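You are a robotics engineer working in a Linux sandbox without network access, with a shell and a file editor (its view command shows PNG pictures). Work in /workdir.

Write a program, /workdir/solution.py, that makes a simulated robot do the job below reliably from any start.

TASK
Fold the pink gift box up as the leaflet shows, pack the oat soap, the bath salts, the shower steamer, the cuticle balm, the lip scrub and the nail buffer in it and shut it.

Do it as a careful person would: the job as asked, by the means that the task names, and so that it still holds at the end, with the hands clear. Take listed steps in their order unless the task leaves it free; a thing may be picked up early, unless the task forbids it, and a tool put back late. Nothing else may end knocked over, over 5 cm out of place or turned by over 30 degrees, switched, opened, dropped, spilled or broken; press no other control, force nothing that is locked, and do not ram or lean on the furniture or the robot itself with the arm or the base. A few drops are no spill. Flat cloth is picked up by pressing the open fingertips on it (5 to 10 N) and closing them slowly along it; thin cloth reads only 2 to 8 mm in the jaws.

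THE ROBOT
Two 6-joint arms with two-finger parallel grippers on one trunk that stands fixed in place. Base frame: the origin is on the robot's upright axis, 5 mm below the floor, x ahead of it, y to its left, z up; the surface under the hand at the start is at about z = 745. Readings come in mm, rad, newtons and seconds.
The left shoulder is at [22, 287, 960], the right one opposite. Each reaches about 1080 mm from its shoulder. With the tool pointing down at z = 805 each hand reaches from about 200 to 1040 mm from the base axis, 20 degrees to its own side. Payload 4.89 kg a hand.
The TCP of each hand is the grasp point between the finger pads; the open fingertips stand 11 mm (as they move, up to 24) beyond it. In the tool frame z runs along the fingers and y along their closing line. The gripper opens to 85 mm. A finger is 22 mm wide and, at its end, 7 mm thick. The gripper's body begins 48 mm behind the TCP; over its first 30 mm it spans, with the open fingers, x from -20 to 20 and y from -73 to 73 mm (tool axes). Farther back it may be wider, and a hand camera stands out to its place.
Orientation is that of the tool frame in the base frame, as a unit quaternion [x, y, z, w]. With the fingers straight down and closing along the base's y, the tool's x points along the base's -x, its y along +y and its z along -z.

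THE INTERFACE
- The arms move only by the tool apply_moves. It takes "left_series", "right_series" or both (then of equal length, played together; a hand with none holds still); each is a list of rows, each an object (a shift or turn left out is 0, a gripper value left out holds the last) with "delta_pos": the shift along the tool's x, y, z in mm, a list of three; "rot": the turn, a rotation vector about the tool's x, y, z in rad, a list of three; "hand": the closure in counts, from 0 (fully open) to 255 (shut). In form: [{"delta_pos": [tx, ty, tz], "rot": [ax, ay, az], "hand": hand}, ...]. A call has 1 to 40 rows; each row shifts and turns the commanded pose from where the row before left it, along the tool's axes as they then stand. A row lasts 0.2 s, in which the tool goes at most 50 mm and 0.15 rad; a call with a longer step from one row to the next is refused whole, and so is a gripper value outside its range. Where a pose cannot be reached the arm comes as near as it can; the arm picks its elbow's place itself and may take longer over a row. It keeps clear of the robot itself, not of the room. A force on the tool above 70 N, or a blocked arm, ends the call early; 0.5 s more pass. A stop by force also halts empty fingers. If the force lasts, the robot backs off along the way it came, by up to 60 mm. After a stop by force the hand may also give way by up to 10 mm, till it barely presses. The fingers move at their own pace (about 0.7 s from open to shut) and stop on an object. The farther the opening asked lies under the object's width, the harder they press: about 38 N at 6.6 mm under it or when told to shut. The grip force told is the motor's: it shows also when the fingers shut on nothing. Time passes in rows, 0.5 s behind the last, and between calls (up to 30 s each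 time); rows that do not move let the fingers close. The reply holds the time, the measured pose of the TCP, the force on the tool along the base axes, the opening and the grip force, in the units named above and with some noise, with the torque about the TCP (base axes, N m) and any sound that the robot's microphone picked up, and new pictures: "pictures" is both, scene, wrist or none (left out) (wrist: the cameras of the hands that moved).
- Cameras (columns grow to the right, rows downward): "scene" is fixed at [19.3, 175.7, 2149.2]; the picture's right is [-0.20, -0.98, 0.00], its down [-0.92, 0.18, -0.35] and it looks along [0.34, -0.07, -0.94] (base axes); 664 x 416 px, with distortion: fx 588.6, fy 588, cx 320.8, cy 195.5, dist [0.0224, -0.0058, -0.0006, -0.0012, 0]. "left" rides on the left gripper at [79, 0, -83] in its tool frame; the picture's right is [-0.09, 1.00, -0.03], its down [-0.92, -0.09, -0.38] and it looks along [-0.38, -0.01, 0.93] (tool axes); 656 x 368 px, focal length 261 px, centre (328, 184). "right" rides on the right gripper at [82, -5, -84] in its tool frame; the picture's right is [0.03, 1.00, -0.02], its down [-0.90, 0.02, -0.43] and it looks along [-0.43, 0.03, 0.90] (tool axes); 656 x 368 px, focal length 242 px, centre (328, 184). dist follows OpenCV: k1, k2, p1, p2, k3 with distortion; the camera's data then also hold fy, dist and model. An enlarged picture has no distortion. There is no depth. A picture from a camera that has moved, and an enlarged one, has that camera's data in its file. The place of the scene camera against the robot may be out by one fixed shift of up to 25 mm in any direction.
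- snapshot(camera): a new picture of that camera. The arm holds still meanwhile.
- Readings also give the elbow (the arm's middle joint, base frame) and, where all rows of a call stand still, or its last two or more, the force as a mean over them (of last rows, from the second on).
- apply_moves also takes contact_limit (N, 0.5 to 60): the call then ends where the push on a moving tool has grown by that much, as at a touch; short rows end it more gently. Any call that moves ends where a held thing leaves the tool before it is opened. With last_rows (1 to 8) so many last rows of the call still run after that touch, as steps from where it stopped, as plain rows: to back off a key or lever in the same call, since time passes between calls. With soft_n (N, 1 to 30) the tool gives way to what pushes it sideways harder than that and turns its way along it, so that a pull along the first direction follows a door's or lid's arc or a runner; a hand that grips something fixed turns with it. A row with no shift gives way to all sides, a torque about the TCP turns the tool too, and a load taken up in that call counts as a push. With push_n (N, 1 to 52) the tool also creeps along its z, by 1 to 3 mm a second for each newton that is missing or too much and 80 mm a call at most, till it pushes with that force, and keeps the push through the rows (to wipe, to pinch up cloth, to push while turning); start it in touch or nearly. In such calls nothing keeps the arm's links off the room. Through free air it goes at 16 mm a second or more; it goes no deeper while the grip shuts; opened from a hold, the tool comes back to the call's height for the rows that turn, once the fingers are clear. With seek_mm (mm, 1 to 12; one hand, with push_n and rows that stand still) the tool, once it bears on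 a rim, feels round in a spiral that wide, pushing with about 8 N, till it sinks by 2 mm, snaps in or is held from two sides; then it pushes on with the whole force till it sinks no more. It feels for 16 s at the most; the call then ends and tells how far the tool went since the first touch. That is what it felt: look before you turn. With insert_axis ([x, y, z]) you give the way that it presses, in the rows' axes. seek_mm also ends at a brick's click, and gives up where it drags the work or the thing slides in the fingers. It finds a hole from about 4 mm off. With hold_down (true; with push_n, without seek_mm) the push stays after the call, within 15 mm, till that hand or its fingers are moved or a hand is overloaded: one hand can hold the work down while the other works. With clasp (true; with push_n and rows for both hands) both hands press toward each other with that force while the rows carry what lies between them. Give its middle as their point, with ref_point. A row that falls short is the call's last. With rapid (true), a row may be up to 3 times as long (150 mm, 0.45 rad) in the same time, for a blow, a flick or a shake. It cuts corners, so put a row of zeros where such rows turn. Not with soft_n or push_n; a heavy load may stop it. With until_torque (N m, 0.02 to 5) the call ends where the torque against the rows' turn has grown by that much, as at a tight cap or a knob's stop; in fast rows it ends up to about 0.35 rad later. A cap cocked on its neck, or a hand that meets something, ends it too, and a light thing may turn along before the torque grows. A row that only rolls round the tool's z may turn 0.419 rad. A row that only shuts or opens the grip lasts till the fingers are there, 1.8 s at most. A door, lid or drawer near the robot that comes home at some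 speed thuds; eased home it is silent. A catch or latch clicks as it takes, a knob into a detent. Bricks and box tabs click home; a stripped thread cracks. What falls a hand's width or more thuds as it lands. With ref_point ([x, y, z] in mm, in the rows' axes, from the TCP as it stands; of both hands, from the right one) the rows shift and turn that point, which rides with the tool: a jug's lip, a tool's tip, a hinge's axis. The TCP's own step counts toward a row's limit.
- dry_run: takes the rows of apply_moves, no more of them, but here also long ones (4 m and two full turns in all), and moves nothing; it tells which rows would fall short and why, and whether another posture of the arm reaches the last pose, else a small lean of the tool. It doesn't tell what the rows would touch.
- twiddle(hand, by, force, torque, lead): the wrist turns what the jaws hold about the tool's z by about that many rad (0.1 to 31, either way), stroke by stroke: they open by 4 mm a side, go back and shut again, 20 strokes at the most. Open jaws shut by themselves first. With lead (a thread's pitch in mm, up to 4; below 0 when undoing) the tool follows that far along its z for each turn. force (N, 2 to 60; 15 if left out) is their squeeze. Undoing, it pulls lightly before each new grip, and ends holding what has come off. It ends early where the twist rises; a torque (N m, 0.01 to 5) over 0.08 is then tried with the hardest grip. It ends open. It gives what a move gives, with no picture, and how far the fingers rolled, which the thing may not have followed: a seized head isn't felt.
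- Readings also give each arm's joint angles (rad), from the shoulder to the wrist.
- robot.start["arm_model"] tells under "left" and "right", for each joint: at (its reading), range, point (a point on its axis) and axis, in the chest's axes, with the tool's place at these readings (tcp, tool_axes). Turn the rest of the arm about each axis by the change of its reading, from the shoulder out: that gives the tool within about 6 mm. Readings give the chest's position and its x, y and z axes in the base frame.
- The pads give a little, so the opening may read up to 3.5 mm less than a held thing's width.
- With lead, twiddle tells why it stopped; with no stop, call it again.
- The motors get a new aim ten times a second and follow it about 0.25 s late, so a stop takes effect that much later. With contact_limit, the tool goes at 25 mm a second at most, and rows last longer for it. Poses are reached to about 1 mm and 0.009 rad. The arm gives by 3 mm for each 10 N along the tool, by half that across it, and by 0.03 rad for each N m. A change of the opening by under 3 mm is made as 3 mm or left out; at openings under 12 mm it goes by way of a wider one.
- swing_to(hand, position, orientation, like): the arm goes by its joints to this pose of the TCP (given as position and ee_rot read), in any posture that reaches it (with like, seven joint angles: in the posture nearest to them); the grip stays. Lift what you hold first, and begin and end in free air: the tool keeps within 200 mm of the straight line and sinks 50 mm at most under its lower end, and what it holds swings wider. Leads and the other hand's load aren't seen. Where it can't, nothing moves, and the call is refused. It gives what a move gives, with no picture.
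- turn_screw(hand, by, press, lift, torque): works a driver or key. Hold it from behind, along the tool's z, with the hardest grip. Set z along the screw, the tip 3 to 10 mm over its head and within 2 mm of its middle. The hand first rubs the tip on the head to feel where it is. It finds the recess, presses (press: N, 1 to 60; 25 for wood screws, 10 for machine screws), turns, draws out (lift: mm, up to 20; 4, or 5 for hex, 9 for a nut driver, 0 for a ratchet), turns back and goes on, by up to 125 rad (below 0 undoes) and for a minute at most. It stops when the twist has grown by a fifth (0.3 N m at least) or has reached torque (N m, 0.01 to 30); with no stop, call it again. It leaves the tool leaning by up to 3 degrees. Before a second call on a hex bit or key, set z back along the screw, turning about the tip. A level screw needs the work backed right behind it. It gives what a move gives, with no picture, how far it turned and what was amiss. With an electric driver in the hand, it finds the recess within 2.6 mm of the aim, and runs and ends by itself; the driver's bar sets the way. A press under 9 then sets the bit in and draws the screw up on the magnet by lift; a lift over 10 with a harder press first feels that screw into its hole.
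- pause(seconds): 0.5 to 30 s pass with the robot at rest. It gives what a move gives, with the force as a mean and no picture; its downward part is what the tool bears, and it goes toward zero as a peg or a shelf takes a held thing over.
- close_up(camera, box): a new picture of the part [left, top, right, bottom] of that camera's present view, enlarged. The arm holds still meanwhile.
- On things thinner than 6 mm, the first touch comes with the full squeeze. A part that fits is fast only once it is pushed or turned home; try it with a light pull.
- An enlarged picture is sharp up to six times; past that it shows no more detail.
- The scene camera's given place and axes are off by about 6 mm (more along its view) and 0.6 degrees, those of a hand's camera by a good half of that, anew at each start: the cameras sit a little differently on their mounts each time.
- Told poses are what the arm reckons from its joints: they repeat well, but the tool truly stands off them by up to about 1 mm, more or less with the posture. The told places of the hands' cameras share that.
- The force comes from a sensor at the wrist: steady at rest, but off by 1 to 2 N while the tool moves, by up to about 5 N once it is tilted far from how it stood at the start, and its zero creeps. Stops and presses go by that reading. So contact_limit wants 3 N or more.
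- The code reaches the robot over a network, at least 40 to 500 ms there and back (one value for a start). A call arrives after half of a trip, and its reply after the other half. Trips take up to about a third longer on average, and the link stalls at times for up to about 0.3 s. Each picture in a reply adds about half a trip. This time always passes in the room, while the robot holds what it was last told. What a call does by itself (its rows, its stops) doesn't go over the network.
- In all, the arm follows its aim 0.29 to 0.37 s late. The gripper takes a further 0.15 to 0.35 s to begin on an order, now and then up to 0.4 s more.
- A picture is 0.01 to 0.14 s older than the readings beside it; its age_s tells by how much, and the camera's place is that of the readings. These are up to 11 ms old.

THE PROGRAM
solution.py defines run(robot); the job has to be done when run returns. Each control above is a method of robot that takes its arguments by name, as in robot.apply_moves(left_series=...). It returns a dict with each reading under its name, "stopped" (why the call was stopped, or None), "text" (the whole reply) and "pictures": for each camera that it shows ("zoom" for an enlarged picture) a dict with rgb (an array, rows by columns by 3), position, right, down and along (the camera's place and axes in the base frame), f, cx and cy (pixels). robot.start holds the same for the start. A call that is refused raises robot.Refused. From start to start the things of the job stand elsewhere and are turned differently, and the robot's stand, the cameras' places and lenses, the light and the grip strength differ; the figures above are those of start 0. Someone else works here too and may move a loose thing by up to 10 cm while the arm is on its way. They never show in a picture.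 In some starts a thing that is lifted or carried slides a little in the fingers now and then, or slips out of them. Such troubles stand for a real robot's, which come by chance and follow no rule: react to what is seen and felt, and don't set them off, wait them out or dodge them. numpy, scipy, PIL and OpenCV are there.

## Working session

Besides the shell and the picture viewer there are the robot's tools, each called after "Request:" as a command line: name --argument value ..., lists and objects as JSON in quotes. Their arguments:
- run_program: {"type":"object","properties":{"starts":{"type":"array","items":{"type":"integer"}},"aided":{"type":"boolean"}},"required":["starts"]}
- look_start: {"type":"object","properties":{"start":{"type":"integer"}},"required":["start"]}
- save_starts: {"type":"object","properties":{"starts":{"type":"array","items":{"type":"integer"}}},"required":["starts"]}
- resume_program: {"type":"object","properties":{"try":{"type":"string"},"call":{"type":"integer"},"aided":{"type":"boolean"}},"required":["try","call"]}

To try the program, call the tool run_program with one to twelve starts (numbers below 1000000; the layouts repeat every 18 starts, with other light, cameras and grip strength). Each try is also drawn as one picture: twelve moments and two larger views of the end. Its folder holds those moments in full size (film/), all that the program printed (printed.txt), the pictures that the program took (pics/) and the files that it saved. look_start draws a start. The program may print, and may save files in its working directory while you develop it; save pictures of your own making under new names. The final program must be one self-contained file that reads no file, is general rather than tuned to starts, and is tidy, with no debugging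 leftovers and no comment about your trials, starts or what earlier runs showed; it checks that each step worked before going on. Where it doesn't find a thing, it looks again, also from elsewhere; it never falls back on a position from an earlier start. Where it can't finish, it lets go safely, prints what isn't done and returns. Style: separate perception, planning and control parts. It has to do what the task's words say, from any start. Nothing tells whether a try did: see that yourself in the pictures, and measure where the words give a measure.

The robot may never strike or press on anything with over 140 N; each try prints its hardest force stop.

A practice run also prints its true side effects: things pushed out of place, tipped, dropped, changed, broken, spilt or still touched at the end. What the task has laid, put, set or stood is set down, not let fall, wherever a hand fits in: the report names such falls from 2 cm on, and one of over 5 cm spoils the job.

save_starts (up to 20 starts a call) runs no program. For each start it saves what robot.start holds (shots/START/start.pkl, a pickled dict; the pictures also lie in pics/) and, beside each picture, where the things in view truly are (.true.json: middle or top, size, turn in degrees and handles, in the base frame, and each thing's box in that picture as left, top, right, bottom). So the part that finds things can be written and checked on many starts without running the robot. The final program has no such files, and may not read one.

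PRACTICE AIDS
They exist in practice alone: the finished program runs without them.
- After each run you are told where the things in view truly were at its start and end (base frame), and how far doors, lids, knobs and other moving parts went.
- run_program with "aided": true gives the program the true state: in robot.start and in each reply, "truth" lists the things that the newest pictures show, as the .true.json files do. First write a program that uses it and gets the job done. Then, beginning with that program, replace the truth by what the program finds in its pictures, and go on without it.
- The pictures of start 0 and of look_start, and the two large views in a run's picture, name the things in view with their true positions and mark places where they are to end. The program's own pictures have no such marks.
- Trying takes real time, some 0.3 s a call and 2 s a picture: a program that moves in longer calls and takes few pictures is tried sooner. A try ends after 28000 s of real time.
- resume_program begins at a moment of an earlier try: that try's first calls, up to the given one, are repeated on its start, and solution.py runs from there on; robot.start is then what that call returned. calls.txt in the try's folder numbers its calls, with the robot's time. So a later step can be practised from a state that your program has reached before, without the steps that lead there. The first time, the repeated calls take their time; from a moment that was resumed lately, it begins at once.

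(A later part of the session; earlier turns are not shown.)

```bash
cd /workdir && wc -l src/*.py
```

```text
  263 src/a_model.py
  296 src/b_perception.py
  176 src/c_motions.py
  357 src/d_planning.py
  244 src/e_control.py
  333 src/f_job.py
   84 src/z_dev.py
 1753 total
```

```bash
cd /workdir && cat src/a_model.py src/c_motions.py
```

```text
"""Fold a gift box from its flat blank, pack six things in it and shut it.

The parts: geometry (frames, the box, the things), perception (hand cameras),
planning (reach, clearance, which hand does what), control (moves, touch) and the job.
Lengths are in mm, angles in degrees, forces in newtons.

The box's frame has its origin on the table under the middle of the floor, y toward
the lid and x toward the side wall that is farther from the robot.
"""
import itertools
import re
from functools import partial
from typing import NamedTuple, Optional

import cv2
import numpy as np
from scipy.optimize import least_squares
from scipy.spatial.transform import Rotation


# ======================================================================== geometry

HANDS = ("left", "right")
OTHER = {"left": "right", "right": "left"}
DOWN = np.diag([-1.0, 1.0, -1.0])
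TIP = 24.0              # the shut fingertips, beyond the TCP
FINGER = 11.0           # half a finger's width
OPEN = 85.0


class Failure(Exception):
    """A step of the job could not be done."""


def vec(*values):
    return np.array(values, float)


def sin(angle):
    return np.sin(np.radians(angle))


def cos(angle):
    return np.cos(np.radians(angle))


def wrap(angle, period=360.0):
    return (angle + period / 2) % period - period / 2


def bearing(v):
    return np.degrees(np.arctan2(v[..., 1], v[..., 0]))


def turn(axis, angle=1.0):
    return cv2.Rodrigues(np.radians(np.asarray(axis, float) * angle))[0]


def rx(angle):
    return turn((1, 0, 0), angle)


def ry(angle):
    return turn((0, 1, 0), angle)


def rz(angle):
    return turn((0, 0, 1), angle)


def lean(toward, angle):
    """The turn that leans an upright hand's wrist toward that bearing."""
    return turn((-sin(toward), cos(toward), 0), angle)


def tip_reach(gap):
    """How far the fingertips stand beyond the TCP at that opening."""
    return TIP - 13 * (gap / OPEN) ** 2.5


class Pose(NamedTuple):
    """Place and axes of a TCP, and the opening to ask for on the way there."""
    p: np.ndarray
    R: np.ndarray
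    gap: Optional[float] = None

    def point(self, at=(0, 0, TIP)):
        return self.p + self.R @ at

    def shifted(self, by):
        return self._replace(p=self.p + by)

    def raised(self, by):
        return self.shifted(vec(0, 0, by))

    def opened(self, gap):
        return self._replace(gap=gap)


def tool(point, rotation, at=(0, 0, TIP), gap=None):
    """The pose, turned so from straight down, that puts the tool's point `at` on `point`."""
    R = rotation @ DOWN
    return Pose(np.asarray(point, float) - R @ at, R, gap)


CARD = 1.5
HALF_X, HALF_Y, HEIGHT = 95.7, 89.7, 52.3       # the tray, from crease to crease
RIM = HEIGHT + CARD                             # the top of the doubled front wall
LID_X, LID_START, LID_END = 92.3, 141.3, 313.5
FLAP = 44.6                                     # the depth of the lid's wings and tuck flap
OVERFOLD = 157.0                                # a crease folded so far, and held, springs back to square
SPLAY = -26.0                                   # overfolding a side wall bends its ears outward
SIDES = {"near": -1, "far": 1}
ENDS = {"front": -1, "back": 1}


class Panel(NamedTuple):
    """A piece of the flat blank, with a point of its crease and the way out from there."""
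    parent: Optional[str]
    crease: tuple
    outward: tuple
    outline: list


def _blank():
    def band(x, y0, y1, x1=None):
        return [(-x, y0), (x, y0), (x1 or x, y1), (-(x1 or x), y1)]

    panels = {
        "floor": Panel(None, (0, HALF_Y), (0, -1), band(HALF_X, -HALF_Y, HALF_Y)),
        "front wall": Panel("floor", (0, -HALF_Y), (0, -1), band(97, -HALF_Y, -141.5)),
        "wall top": Panel("front wall", (0, -141.5), (0, -1), band(94, -141.5, -146.8)),
        "inner wall": Panel("wall top", (0, -146.8), (0, -1), band(94, -146.8, -196.8, 91.5)),
        "back wall": Panel(None, (0, HALF_Y), (0, 1), band(96, HALF_Y, LID_START)),
        "lid": Panel("back wall", (0, LID_START), (0, 1), band(LID_X, LID_START, LID_END)),
        "tuck flap": Panel("lid", (0, LID_END), (0, 1), band(89, LID_END, LID_END + FLAP, 77.5)),
    }
    wall = [(HALF_X, -87), (148, -87), (148, 87), (HALF_X, 87)]
    ear = [(98, 87), (147, 87), (147, 127), (137, 146), (98, 146)]
    wing = [(LID_X, 148), (109, 156), (123, 168), (132, 182), (137, 199), (137, 294), (LID_X, 310)]
    for side, sx in SIDES.items():
        panels[f"{side} wall"] = Panel("floor", (sx * HALF_X, 0), (sx, 0), [(sx * x, y) for x, y in wall])
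        panels[f"{side} wing"] = Panel("lid", (sx * LID_X, 250), (sx, 0), [(sx * x, y) for x, y in wing])
        for end, sy in ENDS.items():
            panels[f"{side} {end} ear"] = Panel(f"{side} wall", (sx * HALF_X, sy * 87), (0, sy),
                                                [(sx * x, sy * y) for x, y in ear])
    return panels


def _along_outline(outline, step):
    """Points on a closed outline, and the outline's direction at each."""
    points, directions = [], []
    for a, b in zip(np.array(outline, float), np.roll(outline, -1, axis=0)):
        length = np.linalg.norm(b - a)
        count = max(1, round(length / step))
        points += [a + (b - a) * (i + 0.5) / count for i in range(count)]
        directions += [(b - a) / length] * count
    return np.array(points), np.array(directions)


PANELS = _blank()
EDGES = {name: _along_outline(panel.outline, 6) for name, panel in PANELS.items()}
PLACE = ("x", "y", "yaw")


class Box(dict):
    """The box's state: its place (x, y, z, yaw) and how far each panel is folded."""

    @classmethod
    def flat(cls, x, y, z, yaw):
        return cls(dict.fromkeys(PANELS, 0.0), x=x, y=y, z=z, yaw=yaw)

    def but(self, changes):
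        return Box({**self, **dict(changes)})

    @property
    def origin(self):
        return vec(self["x"], self["y"], self["z"])

    @property
    def axes(self):
        return rz(self["yaw"])

    def point(self, local):
        return self.origin + np.asarray(local, float) @ self.axes.T

    def local(self, point):
        return (point - self.origin) @ self.axes

    def pose(self, local):
        return Pose(self.point(local.p), self.axes @ local.R, local.gap)

    def frames(self):
        """For each panel (R, t): its flat point q lies at R q + t, in the middle of the card."""
        frames = {None: (self.axes, self.point((0, 0, CARD / 2)))}
        for name, panel in PANELS.items():
            R, t = frames[panel.parent]
            fold = turn((panel.outward[1], -panel.outward[0], 0), self[name])
            crease = vec(*panel.crease, 0)
            frames[name] = (R @ fold, t + R @ (crease - fold @ crease))
        del frames[None]
        return frames

    def faces(self):
        """The corners of each panel."""
        return [np.array(PANELS[name].outline) @ R[:, :2].T + t for name, (R, t) in self.frames().items()]

    def bounds(self):
        corners = np.vstack(self.faces())
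        return corners.min(axis=0), corners.max(axis=0)

    def edges(self):
        """Points on the edges of the panels' inner faces, and the edges' directions."""
        frames = self.frames().items()
        return (np.vstack([EDGES[name][0] @ R[:, :2].T + t + R[:, 2] * CARD / 2 for name, (R, t) in frames]),
                np.vstack([EDGES[name][1] @ R[:, :2].T for name, (R, _) in frames]))


class Kind(NamedTuple):
    """A thing's usual size, and its colour against the table as (log red/green, log blue/green)."""
    width: float
    length: float
    height: float
    round: bool
    colour: tuple


KINDS = {
    "oat soap": Kind(38, 54, 22, False, (0.05, -0.16)),
    "bath salts": Kind(36, 50, 25, False, (-0.36, 0.38)),
    "shower steamer": Kind(36, 36, 24, False, (-0.42, -0.22)),
    "cuticle balm": Kind(38, 38, 19, True, (0.08, -0.6)),
    "lip scrub": Kind(40, 40, 22, True, (0.8, 0.14)),
    "nail buffer": Kind(24, 60, 22, False, (-0.7, 0.18)),
}
BOARD = 6.0                                     # the thickness of the board under the things


class Thing(NamedTuple):
    """A thing as seen: the middle of its top, and the bearing of its long side."""
    name: str
    top: np.ndarray
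    yaw: float
    scale: float
    score: float

    @property
    def kind(self):
        return KINDS[self.name]

    def rim(self):
        """Points round the top in four runs, and the outward direction at each."""
        if self.kind.round:
            angles = np.arange(0, 360, 360 / 32)
            normals = np.column_stack([cos(angles), sin(angles), 0 * angles])
            points = normals
        else:
            normals = np.repeat([(1, 0, 0), (0, 1, 0), (-1, 0, 0), (0, -1, 0)], 8, axis=0)
            points = normals + normals[:, [1, 0, 2]] * np.tile(np.linspace(-0.85, 0.85, 8), 4)[:, None]
        half, axes = vec(self.kind.length, self.kind.width, 0) * self.scale / 2, rz(self.yaw)
        return self.top + points * half @ axes.T, normals @ axes.T


# =============================================================== planning: motions
# Each motion is a set of tool poses in the box's frame; poses() lists the ones
# that decide about reach and room, beginning with the one it starts from.

class Probe:
    """The shut fingertips feel for the middle of the floor."""

    @staticmethod
    def at(z):
        return tool((0, 0, z), rz(0), gap=0)

    def poses(self):
        return [self.at(25), self.at(0)]


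class Flap(NamedTuple):
    """The side of the shut fingers lifts a flap by friction on its edge and lays it over."""
    hinge: np.ndarray
    outward: np.ndarray
    depth: float
    end: float
    force, dwell = 9.5, 1
    stages = (0, 4, 14, 28)

    def at(self, out, z):
        rotation = rz(bearing(-self.outward)) @ ry(0.5)
        return tool(self.hinge + out * self.outward + (0, 0, z), rotation, (-FINGER, 0, TIP), 0)

    def on_edge(self, push, angle, z):
        return self.at((self.depth - push) * cos(angle), (self.depth - push) * sin(angle) + z)

    def folding(self):
        radius, half = self.depth - FINGER, CARD / 2
        under = [self.on_edge(-2, 0, 0.7), self.on_edge(3, 0, 1), self.on_edge(3, 0, 2)]
        up = [self.on_edge(3, a, -3 - 0.03 * a) for a in range(15, 56, 10)]
        over = [self.at(radius * cos(a) + half * sin(a), radius * sin(a) + half * (1 - cos(a)))
                for a in np.linspace(75, self.end, 6)]
        return under + up + over

    def leaving(self):
        radius = self.depth - FINGER
        return [self.at(-radius / 2, radius), self.at(10, self.depth + 12)]

    def poses(self):
        return [self.on_edge(-9, 0, 70), self.on_edge(-12, 0, 0), self.folding()[-1], *self.leaving()]


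class FrontLift(NamedTuple):
    """The side of the shut fingers lifts the front panels by friction on their side edge."""
    outward: np.ndarray
    end: float
    force, dwell = 8.5, 6

    @property
    def stages(self):
        return [a for a in (0, 4, 12, 22, 36, 56, 76) if a < self.end] + [self.end]

    def on_edge(self, push, angle, z):
        sx = self.outward[0]
        point = (sx * (92 - push), -HALF_Y - 88 * cos(angle), 88 * sin(angle) + z)
        return tool(point, rz(-3.5 * sx) @ ry(-0.5 * sx), (sx * FINGER, 7, TIP), 0)

    def poses(self):
        return [self.on_edge(-9, 0, 75)] + [self.on_edge(-12, a, 0) for a in (0, self.end / 2, self.end)]


class Fork(NamedTuple):
    """The barely open fingers straddle an ear and turn it about its upright crease."""
    sx: int
    sy: int
    start: float

    def at(self, angle, gap):
        along = vec(-self.sx * sin(angle), self.sy * cos(angle), 0)
        return tool(vec(self.sx * HALF_X, self.sy * 87, 25) + 50 * along, rz(bearing(-self.sx * along)), gap=gap)

    def turning(self, start, end):
        return [self.at(a, 5) for a in np.linspace(start, end, 2 + int(abs(end - start) / 18))]

    def poses(self):
        return [self.at(self.start, 50).raised(55), self.at(self.start, 50), *self.turning(self.start, OVERFOLD),
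                self.at(90, 20).raised(55)]


class Pinch(NamedTuple):
    """The fingers take a standing side wall by its faces."""
    sx: int
    y: float
    tilt: float = 0.0
    tipping: float = 0.0

    def at(self, gap):
        return tool((self.sx * HALF_X, self.y, 18 + 0.14 * abs(self.tilt)), rx(self.tilt) @ rz(-90), gap=gap)

    def tipped(self):
        """The tray rolls back over the crease of the back wall, which slides in under it."""
        grip, crease = self.at(0), vec(0, HALF_Y, CARD / 2)
        return [Pose(crease + rx(-a) @ (grip.p - crease) + (0, -2 * HALF_Y * (1 - cos(a)), min(a / 10, CARD)),
                     rx(-a) @ grip.R, 0) for a in np.arange(0, self.tipping + 1, 8)]

    def poses(self):
        return [self.at(36).raised(65), *self.tipped()]


class Roll:
    """The fingers raise the front wall, press its top flat and pinch the inner wall in."""

    @staticmethod
    def at(y, z, tilt, gap=0, finger=1):
        return tool((0, y - HALF_Y, z), rx(tilt), (0, finger * gap / 2, tip_reach(gap)), gap)

    def on_top(self, angle, press):
        out = CARD / 2 - press + 7 * sin(max(0, 35 - angle))
        return self.at(15 * sin(angle) - out * cos(angle), 52.5 + 15 * cos(angle) + out * sin(angle),
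                       min(55, 90 - angle))

    def raising(self):
        arc = [self.at(-radius * cos(a), radius * sin(a), tilt)
               for a, radius, tilt in ((30, 87, 45), (45, 85, 55), (60, 78, 55), (75, 72, 55))]
        return [self.at(-115, 60, 45), self.at(-108, 28, 45), self.at(-85, 26, 45), *arc, self.on_top(0, 0)]

    def rolling(self):
        flat = [self.on_top(a, press) for a, press in ((20, 1), (35, 2), (55, 3), (72, 4), (90, 4))]
        down = [self.at(y, z, tilt, gap, -1) for y, z, tilt, gap in
                ((-5, 40, 10, 36), (-1.5, 30, 5, 32), (-1.5, 18, 0, 28), (-1.5, 9, 0, 26))]
        pinch = [self.at(-1.5, z, 0, gap, -1) for z, gap in ((11, 21), (13, 16), (15, 12), (16, 5), (13, 5))]
        return [flat] + [[pose] for pose in (self.at(32, 52.5, -3, 42), *down, *pinch)]

    def leaving(self, z):
        return self.at(-8, z, 0, 20, -1)

    def latching(self):
        return self.at(6.5, RIM, 0)

    def poses(self):
        return [self.at(-115, 100, 45), *self.raising()[1::2], *[leg[-1] for leg in self.rolling()[:6]]]


class Shut:
    """One hand swings the lid over while the other's fingertip guides the tuck flap in."""

    @staticmethod
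    def at(y, z, tilt=25):
        return tool((0, y, z), rx(-tilt) @ rz(-90), (-FINGER, 0, TIP), 0)

    @staticmethod
    def guide(tilt, press=0):
        return tool((0, -HALF_Y - CARD / 2 + press * tilt / 120, RIM - press), rx(tilt) @ rz(90), (1, 0, TIP), 0)

    def raising(self):
        arc = [self.at(HALF_Y + 205 * cos(a), 205 * sin(a)) for a in (12, 25, 40, 60, 80, 90)]
        return [self.at(350, 12), self.at(300, 12), *arc]

    def on_lid(self, angle):
        return self.at(HALF_Y - 125 * sin(angle) + cos(angle), HEIGHT + 125 * cos(angle) + sin(angle),
                       min(38, 25 + angle / 4))

    def poses(self):
        return [self.at(350, 140), *self.raising()[::2], self.on_lid(30), self.on_lid(58)]


ROWS = {-27: ("oat soap", "bath salts", "cuticle balm"), 31: ("nail buffer", "shower steamer", "lip scrub")}
ROW_END = 80.0          # beyond this the lid's wings come down
GRIP_HEIGHT = 7.0       # of the fingertips, over a thing's foot


class Carry(NamedTuple):
    """The hand, leaning about its closing line, sets things down in the tray."""
    tilt: float

    def at(self, foot, yaw, gap):
        return tool(foot + vec(0, 0, GRIP_HEIGHT), rz(yaw) @ ry(-self.tilt), (0, 0, tip_reach(gap)), gap)

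    def poses(self):
        return [self.at(vec(x, y, 0), 0, 45) for x in (-60, 60) for y in ROWS]
```

```bash
cd /workdir && cat src/d_planning.py
```

```text
# ======================================================== planning: reach and room

SHOULDERS = {"left": vec(60, 420, 960), "right": vec(60, -420, 960)}
RESTS = {"left": vec(500, 480, 430), "right": vec(430, -300, 360)}
UPPER_ARM, FOREARM, WRIST_ASIDE, WRIST_AHEAD, HAND_LENGTH = 425.0, 392.0, 134.0, 100.0, 242.0
LIMB = 50.0             # an arm's radius
CAMERA = (80, 0, -83)
AMPLE = 20.0            # more room than this is no better

# A hand in its own frame: fingers, knuckles, links, body, camera, bracket, plug and wrist.
BLOCKS = np.array([[(-11, -16, -21), (11, 16, 24)], [(-20, -40, -45), (20, 40, -21)],
                   [(-20, -66, -78), (20, 66, -45)], [(-40, -40, -170), (40, 40, -70)],
                   [(70, -18, -117), (105, 18, -83)], [(30, -8, -135), (80, 8, -105)],
                   [(-56, -25, -120), (-30, 25, -80)], [(-50, -50, -310), (50, 50, -170)]], float)


def _block_points(step):
    points = []
    for low, high in BLOCKS:
        grid = np.array(list(itertools.product(*[np.linspace(a, b, 2 + int((b - a) / step))
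                                                 for a, b in zip(low, high)])))
        points.append(grid[((grid == low) | (grid == high)).sum(axis=1) >= 2])
    return np.vstack(points)


HAND_EDGES, HAND_CORNERS = _block_points(18), _block_points(np.inf)


def stack(poses):
    return np.array([pose.p for pose in poses]), np.array([pose.R for pose in poses])


class Arm:
    """An arm's shape, and its slack to the limits of its joints, at many poses at once."""

    def __init__(self, hand, p, R):
        self.p, self.R = p, R
        side, up = np.sign(SHOULDERS[hand][1]), vec(0, 0, 1)
        wrist = p - HAND_LENGTH * R[..., 2] - SHOULDERS[hand]
        radius = np.maximum(np.linalg.norm(wrist[..., :2], axis=-1), WRIST_ASIDE)
        heading = bearing(wrist) + side * np.degrees(np.arcsin(WRIST_ASIDE / radius))
        ahead = np.stack([cos(heading), sin(heading), 0 * heading], axis=-1)
        outboard = side * np.cross(up, ahead)
        link = side * np.cross(R[..., 2], outboard)
        link /= np.linalg.norm(link, axis=-1, keepdims=True)
        bend = wrist - WRIST_AHEAD * link
        end = bend + WRIST_ASIDE * outboard
        span = np.linalg.norm(end, axis=-1, keepdims=True)
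        rise = np.arcsin(end[..., 2:] / span) + np.arccos(
            np.clip((UPPER_ARM ** 2 + span ** 2 - FOREARM ** 2) / (2 * UPPER_ARM * span), -1, 1))
        elbow = UPPER_ARM * (ahead * np.cos(rise) + up * np.sin(rise))
        roll = np.degrees(np.arccos(np.clip(-np.sum(link * R[..., 0], axis=-1), -1, 1)))
        self.yaw = heading + wrap(bearing(-R[..., 0]) - heading)
        self.slack = np.minimum(np.minimum(span[..., 0] - 150, 812 - span[..., 0]), 5 * (171 - roll))
        self.balls = SHOULDERS[hand] + np.stack(
            [wrist, bend, (bend + end) / 2, end + 30 * outboard]
            + [end + (elbow - end) * share for share in np.linspace(0, 1, 6)]
            + [elbow * share - WRIST_ASIDE * outboard for share in (0, 0.3, 0.6, 1)], axis=-2)

    def points(self, local):
        return self.p[..., None, :] + local @ np.swapaxes(self.R, -1, -2)

    def distance(self, points, gap=0):
        """From the hand, opened so far, to the nearest of the points."""
        q = (points - self.p[..., None, :]) @ self.R
        half = np.diff(BLOCKS, axis=1)[:, 0] / 2
        half[:3, 1] += gap * vec(0.5, 0.3, 0.08)
        outside = np.maximum(abs(q[..., None, :] - BLOCKS.mean(axis=1)) - half, 0)
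        return np.sqrt(np.einsum("...i,...i", outside, outside).min(axis=(-1, -2)))

    def clearance(self, other):
        """The least distance between this arm, at any of its poses, and the other at its one."""
        limbs = np.linalg.norm(self.balls[..., None, :] - other.balls, axis=-1).min() - 2 * LIMB
        return min(limbs, *(min(a.distance(b.points(HAND_EDGES)).min(), a.distance(b.balls[..., 1:, :]).min() - LIMB)
                            for a, b in ((self, other), (other, self))))


class Room(NamedTuple):
    """The bounds of the work: the table's level, near edge and left end, the leaflet and the things."""
    level: float
    near: float
    far: float
    left: float
    things: np.ndarray = np.empty((0, 3))

    @classmethod
    def around(cls, box):
        _, (far, left, _) = box.bounds()
        return cls(box["z"], box["x"] - 120, far, left)

    def margin(self, arm):
        """How far the arm keeps from its own limits, the wall, the leaflet, its stand and the table."""
        def free(points, radius):
            x, y, height = points[..., 0], points[..., 1], points[..., 2] - self.level
            wall = self.left + 230 - y
            leaflet = np.maximum(self.far + 25 + 0.3 * height - x, height - 300)
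            stand = np.maximum(x - 160, height - 70)
            return np.minimum(wall, np.minimum(leaflet, stand)).min(axis=-1) - radius

        table = arm.balls[..., 2].min(axis=-1) - self.level - LIMB - 20
        return np.min([arm.slack, table, free(arm.balls, LIMB), free(arm.points(HAND_CORNERS), 0)], axis=0)

    def spacing(self, box):
        """How far the box keeps from the table's edges, the leaflet and the things' board."""
        _, (far, left, _) = box.bounds()
        spine = box.point([(0, -HALF_Y, 0), (0, LID_END, 0)])[:, 0].min()
        board = [a + (b - a) * share for a, b in itertools.combinations_with_replacement(self.things, 2)
                 for share in (0, 0.33, 0.67)]
        low, high = box.but({"x": 0, "y": 0, "yaw": 0}).bounds()
        local = box.local(np.reshape(board, (-1, 3)))
        apart = np.linalg.norm((local - np.clip(local, low, high))[:, :2], axis=1).min(initial=np.inf)
        return vec(self.far - far, self.left - left, spine - self.near - 50, apart - 80)

    def rest(self, hand):
        return Pose(RESTS[hand] + (0, 0, self.level), DOWN)


def viewpoint(room, hand, target, height, yaw=0):
    """A pose in which the hand's camera looks at the target, from as nearly above as the arm can."""
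    slants = [(0, 0), *itertools.product(range(0, 360, 45), (8, 16, 24, 32))]
    poses = [tool(target + lean(*slant)[:, 2] * height, lean(*slant) @ rz(yaw) @ ry(12), CAMERA) for slant in slants]
    margins = np.minimum(room.margin(Arm(hand, *stack(poses))), AMPLE)
    return poses[np.argmax(margins - [0.5 * angle for _, angle in slants])]


def waypoints(starts, paths, step, swing):
    """The paths of one or both hands, cut into common rows of at most that step and swing."""
    tracks = {hand: [starts[hand]] for hand in paths}
    for goals in zip(*paths.values()):
        legs = [(track, track[-1], goal, Rotation.from_matrix(track[-1].R.T @ goal.R).as_rotvec(degrees=True))
                for track, goal in zip(tracks.values(), goals)]
        count = 1 + int(max(max(np.linalg.norm(goal.p - start.p) / step, np.linalg.norm(by) / swing)
                            for _, start, goal, by in legs))
        for track, start, goal, by in legs:
            track += [Pose(start.p + (goal.p - start.p) * share, start.R @ turn(by, share), goal.gap)
                      for share in np.arange(1, count + 1) / count]
    return {hand: track[1:] for hand, track in tracks.items()}


def route(room, hand, start, goal, level, other):
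    """A way up, across over that level and down, and how far it keeps from the other arm's pose."""
    def lifted(pose, z):
        return pose.raised(max(0, z - Arm(hand, pose.p, pose.R).points(HAND_CORNERS)[:, 2].min())).opened(None)

    def along(poses):
        return Arm(hand, *stack(waypoints({hand: poses[0]}, {hand: poses[1:]}, 30, 6)[hand]))

    upright = rz(Arm(hand, *stack([start, goal])).yaw.mean()) @ DOWN
    obstacle, options = Arm(OTHER[hand], other.p, other.R), []
    for aside, extra in itertools.product((0, 120), (0, 80, 200)):
        first, last = lifted(start, level + extra), lifted(goal, level + extra)
        middle = (first.p + last.p) / 2 + (0, aside * np.sign(SHOULDERS[hand][1]), 0)
        for between in [[]] + [[Pose(middle, R)] for R in (upright, first.R, last.R)]:
            path = [first, *between, last.opened(goal.gap), goal]
            clearance = along([start] + path).clearance(obstacle)
            lack = min(clearance - AMPLE, 0) + min(room.margin(along(path[:-1])).min(), 0)
            if lack == 0:
                return path, clearance
            options.append((lack - 0.1 * len(options), path, clearance))
    return max(options, key=lambda option: option[0])[1:]


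# ====================================================== planning: hands and places

class Way(NamedTuple):
    """A motion by one hand, which may be rolled half a turn, and what speaks against it."""
    hand: str
    motion: object
    flipped: bool = False
    cost: float = 0.0

    def pose(self, local):
        return local._replace(R=local.R @ rz(180)) if self.flipped else local

    def poses(self):
        return [self.pose(pose) for pose in self.motion.poses()]


class Hold(NamedTuple):
    """A pose in which the other hand presses on the box meanwhile."""
    pose: Pose
    force: float
    cost: float = 0.0


class Task(NamedTuple):
    """The ways to do a step, the holds for it, and the folds that the box passes through."""
    ways: list
    holds: list = []
    passes: list = []


def either_roll(hand, motion, cost=0):
    ways = [Way(hand, motion, flipped) for flipped in (False, True)]
    return [way._replace(cost=cost + np.mean([abs(bearing(-pose.R[:, 0])) for pose in way.poses()]) / 45)
            for way in ways]


def presses(ys, xs=(0, -35, 35)):
    """Holds with the shut fingertips on the card, leaning any way with the camera aside or above."""
    holds = []
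    for x, y, toward, tilt, camera in itertools.product(xs, ys, range(0, 360, 45), (20, 35), (0, 90, -90)):
        rotation = lean(toward, tilt) @ rz(toward + camera)
        corner = -np.sign(np.round((rotation @ DOWN)[2, :2], 2)) * (FINGER, 7)
        holds.append(Hold(tool((x, y, CARD), rotation, (*corner, TIP), 0), 32,
                          abs(x) / 20 + abs(y - ys[0]) / 60 + abs(wrap(toward + camera)) / 60))
    return holds


FLOOR_HOLDS, LID_HOLDS = presses((0, -35, 35, -65, 65)), presses((172, 215, 255, 290), (0, -35, 35, -65, 65))
FRONT_HOLDS = presses((-165,), (-70, 70))
RIM_HOLDS = [Hold(tool((x, 2.5 - HALF_Y, RIM), rz(yaw), gap=0), 12, abs(x) / 30 + abs(yaw - 90) / 45)
             for x in (0, -55, 55) for yaw in (90, 0, -90)]


def folding(name, end, **others):
    return [{name: angle, **others} for angle in np.linspace(60, end, 5)]


def wall_task(side):
    outward = vec(SIDES[side], 0, 0)
    ways = [way for hand, y, cost in (("left", 45, 0), ("right", -45, 3))
            for way in either_roll(hand, Flap(outward * HALF_X + (0, y, 0), outward, HEIGHT, OVERFOLD), cost)]
    return Task(ways, FLOOR_HOLDS, folding(f"{side} wall", OVERFOLD))


def ear_task(side, end, start=SPLAY):
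    nearer, holds = ("right", FLOOR_HOLDS + FRONT_HOLDS) if end == "front" else ("left", RIM_HOLDS)
    fork = Fork(SIDES[side], ENDS[end], start)
    return Task(either_roll(nearer, fork) + either_roll(OTHER[nearer], fork, 8), holds,
                folding(f"{side} {end} ear", OVERFOLD))


def front_task(start=0):
    return Task([way for sx in (-1, 1) for way in either_roll("right", FrontLift(vec(sx, 0, 0), 96 - start), 3 + 3 * sx)],
                FLOOR_HOLDS, [{}])


def pinch_task(sides, ys):
    return Task([way for hand in HANDS for side in sides for y in ys for way in either_roll(hand, Pinch(SIDES[side], y))])


def roll_task():
    return Task(either_roll("right", Roll()), FLOOR_HOLDS, [{"front wall": 90, "wall top": 90}])


def tip_task():
    return Task([Way(hand, Pinch(sx, -20, 50, 88), cost=2 + 2 * sx + 4 * (hand == "left"))
                 for hand in HANDS for sx in (-1, 1)])


LID_FLAT = {"back wall": 0, "floor": 18}        # pressing the lid down rocks the tray up


def wing_task(side):
    outward = vec(SIDES[side], 0, 0)
    ways = [way for hand, y, cost in (("left", 272, 0), ("left", 215, 3), ("right", 215, 8))
            for way in either_roll(hand, Flap(outward * LID_X + (0, y, 0), outward, FLAP, OVERFOLD), cost)]
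    return Task(ways, LID_HOLDS, folding(f"{side} wing", OVERFOLD, **LID_FLAT))


def tuck_task(end=136):
    return Task(either_roll("left", Flap(vec(0, LID_END, 0), vec(0, 1, 0), FLAP, end)), LID_HOLDS,
                folding("tuck flap", end, **LID_FLAT))


def pack_task():
    return Task([way for tilt in (0, 12, 24) for way in either_roll("right", Carry(tilt), tilt / 4)])


def shut_task():
    return Task([Way("left", Shut())], [Hold(Shut.guide(20), 0)])


def comfort(room, hand, poses, boxes):
    """The arm's margin in each of these poses (columns) for each place of the box (rows)."""
    p, R = stack(poses)
    arm = Arm(hand, np.array([box.point(p) for box in boxes]), np.array([box.axes @ R for box in boxes]))
    return np.minimum(room.margin(arm), AMPLE)


class Plan(NamedTuple):
    way: Way
    hold: Optional[Hold]
    margin: float


def plan_task(room, box, task):
    """The way, and the hold for it, that leave the most room at the least cost."""
    margins = [comfort(room, way.hand, way.poses(), [box]).min() for way in task.ways]
    if not task.holds:
        return max((Plan(way, None, margin) for way, margin in zip(task.ways, margins)),
                   key=lambda plan: plan.margin - plan.way.cost)
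    holding = {hand: comfort(room, OTHER[hand], [hold.pose for hold in task.holds], [box])[0] for hand in HANDS}
    options = [(min(margin, holding[way.hand][i]), way, hold)
               for way, margin in zip(task.ways, margins) for i, hold in enumerate(task.holds)]
    card = np.vstack([box.but(change).edges()[0] for change in task.passes] + [box.origin + 1e4])
    best, best_score = None, -np.inf
    for margin, way, hold in sorted(options, key=lambda option: option[1].cost + option[2].cost - option[0]):
        cost = way.cost + hold.cost
        if margin - cost <= best_score:
            break
        holder = Arm(OTHER[way.hand], *box.pose(hold.pose)[:2])
        margin = min(margin, 4 * (holder.distance(card[card[:, 2] > box["z"] + hold.pose.point()[2] + 3]) - 6))
        if margin - cost > best_score:
            worker = Arm(way.hand, *stack([box.pose(pose) for pose in way.poses()]))
            margin = min(margin, 2 * (worker.clearance(holder) - 11))
        if margin - cost > best_score:
            best, best_score = Plan(way, hold, margin), margin - cost
    return best


def plan_place(room, box, tasks):
    """Where to slide the box so that the arms reach best, above all for the first of the tasks."""
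    allowed = np.minimum(room.spacing(box), 0) - 1
    shifts = itertools.product(range(-140, 201, 20), range(-160, 121, 40), range(-24, 25, 8))
    places = [box.but({"x": box["x"] + x, "y": box["y"] + y, "yaw": box["yaw"] + by}) for x, y, by in shifts]
    places = [place for place in places if (room.spacing(place) >= allowed).all()]
    scores = -vec(*[np.linalg.norm(place.origin - box.origin) / 40 + abs(place["yaw"] - box["yaw"]) / 12
                    for place in places])
    scores[scores < 0] -= 3
    for task in tasks:
        holds = [hold.pose for hold in task.holds[::23]]
        holding = {hand: comfort(room, OTHER[hand], holds, places).max(axis=1) if holds else AMPLE for hand in HANDS}
        best = np.max([np.minimum(comfort(room, way.hand, way.poses(), places).min(axis=1), holding[way.hand])
                       - way.cost for way in task.ways], axis=0)
        scores += best * (1.5 if task is tasks[0] else 0.5)
    return places[np.argmax(scores)]


class Transfer(NamedTuple):
    """The poses in which a thing is picked up and set down."""
    pick: Pose
    put: Pose
    score: float


def plan_transfer(room, box, thing, others, slot):
    """The grip across a thing that clears its neighbours and reaches the slot in the tray."""
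    kind, gap = thing.kind, thing.kind.width * thing.scale + 16
    period = 15 if kind.round else 90 if kind.width == kind.length else 180
    foot = vec(*thing.top[:2], room.level + BOARD)
    neighbours = np.vstack([other.rim()[0] for other in others] + [foot + 1e4])
    walls = box.edges()[0]
    walls = walls[walls[:, 2] > box["z"] + 20]
    options = []
    for way in pack_task().ways:
        put = box.pose(way.pose(way.motion.at(slot, 0, gap - 8)))
        putting = Arm("right", put.p, put.R)
        margin = min(room.margin(putting), AMPLE) + min(putting.distance(walls), 5) - way.cost
        picks = [way.pose(way.motion.at(foot, thing.yaw + by, gap)) for by in range(0, 360, period)]
        picking = Arm("right", *stack(picks))
        scores = (np.minimum(room.margin(picking), AMPLE) + 2 * np.minimum(picking.distance(neighbours, gap - 20), 14)
                  - abs(picking.yaw - putting.yaw) / 45)
        options.append(Transfer(picks[np.argmax(scores)], put, scores.max() + margin))
    return max(options, key=lambda transfer: transfer.score)
```

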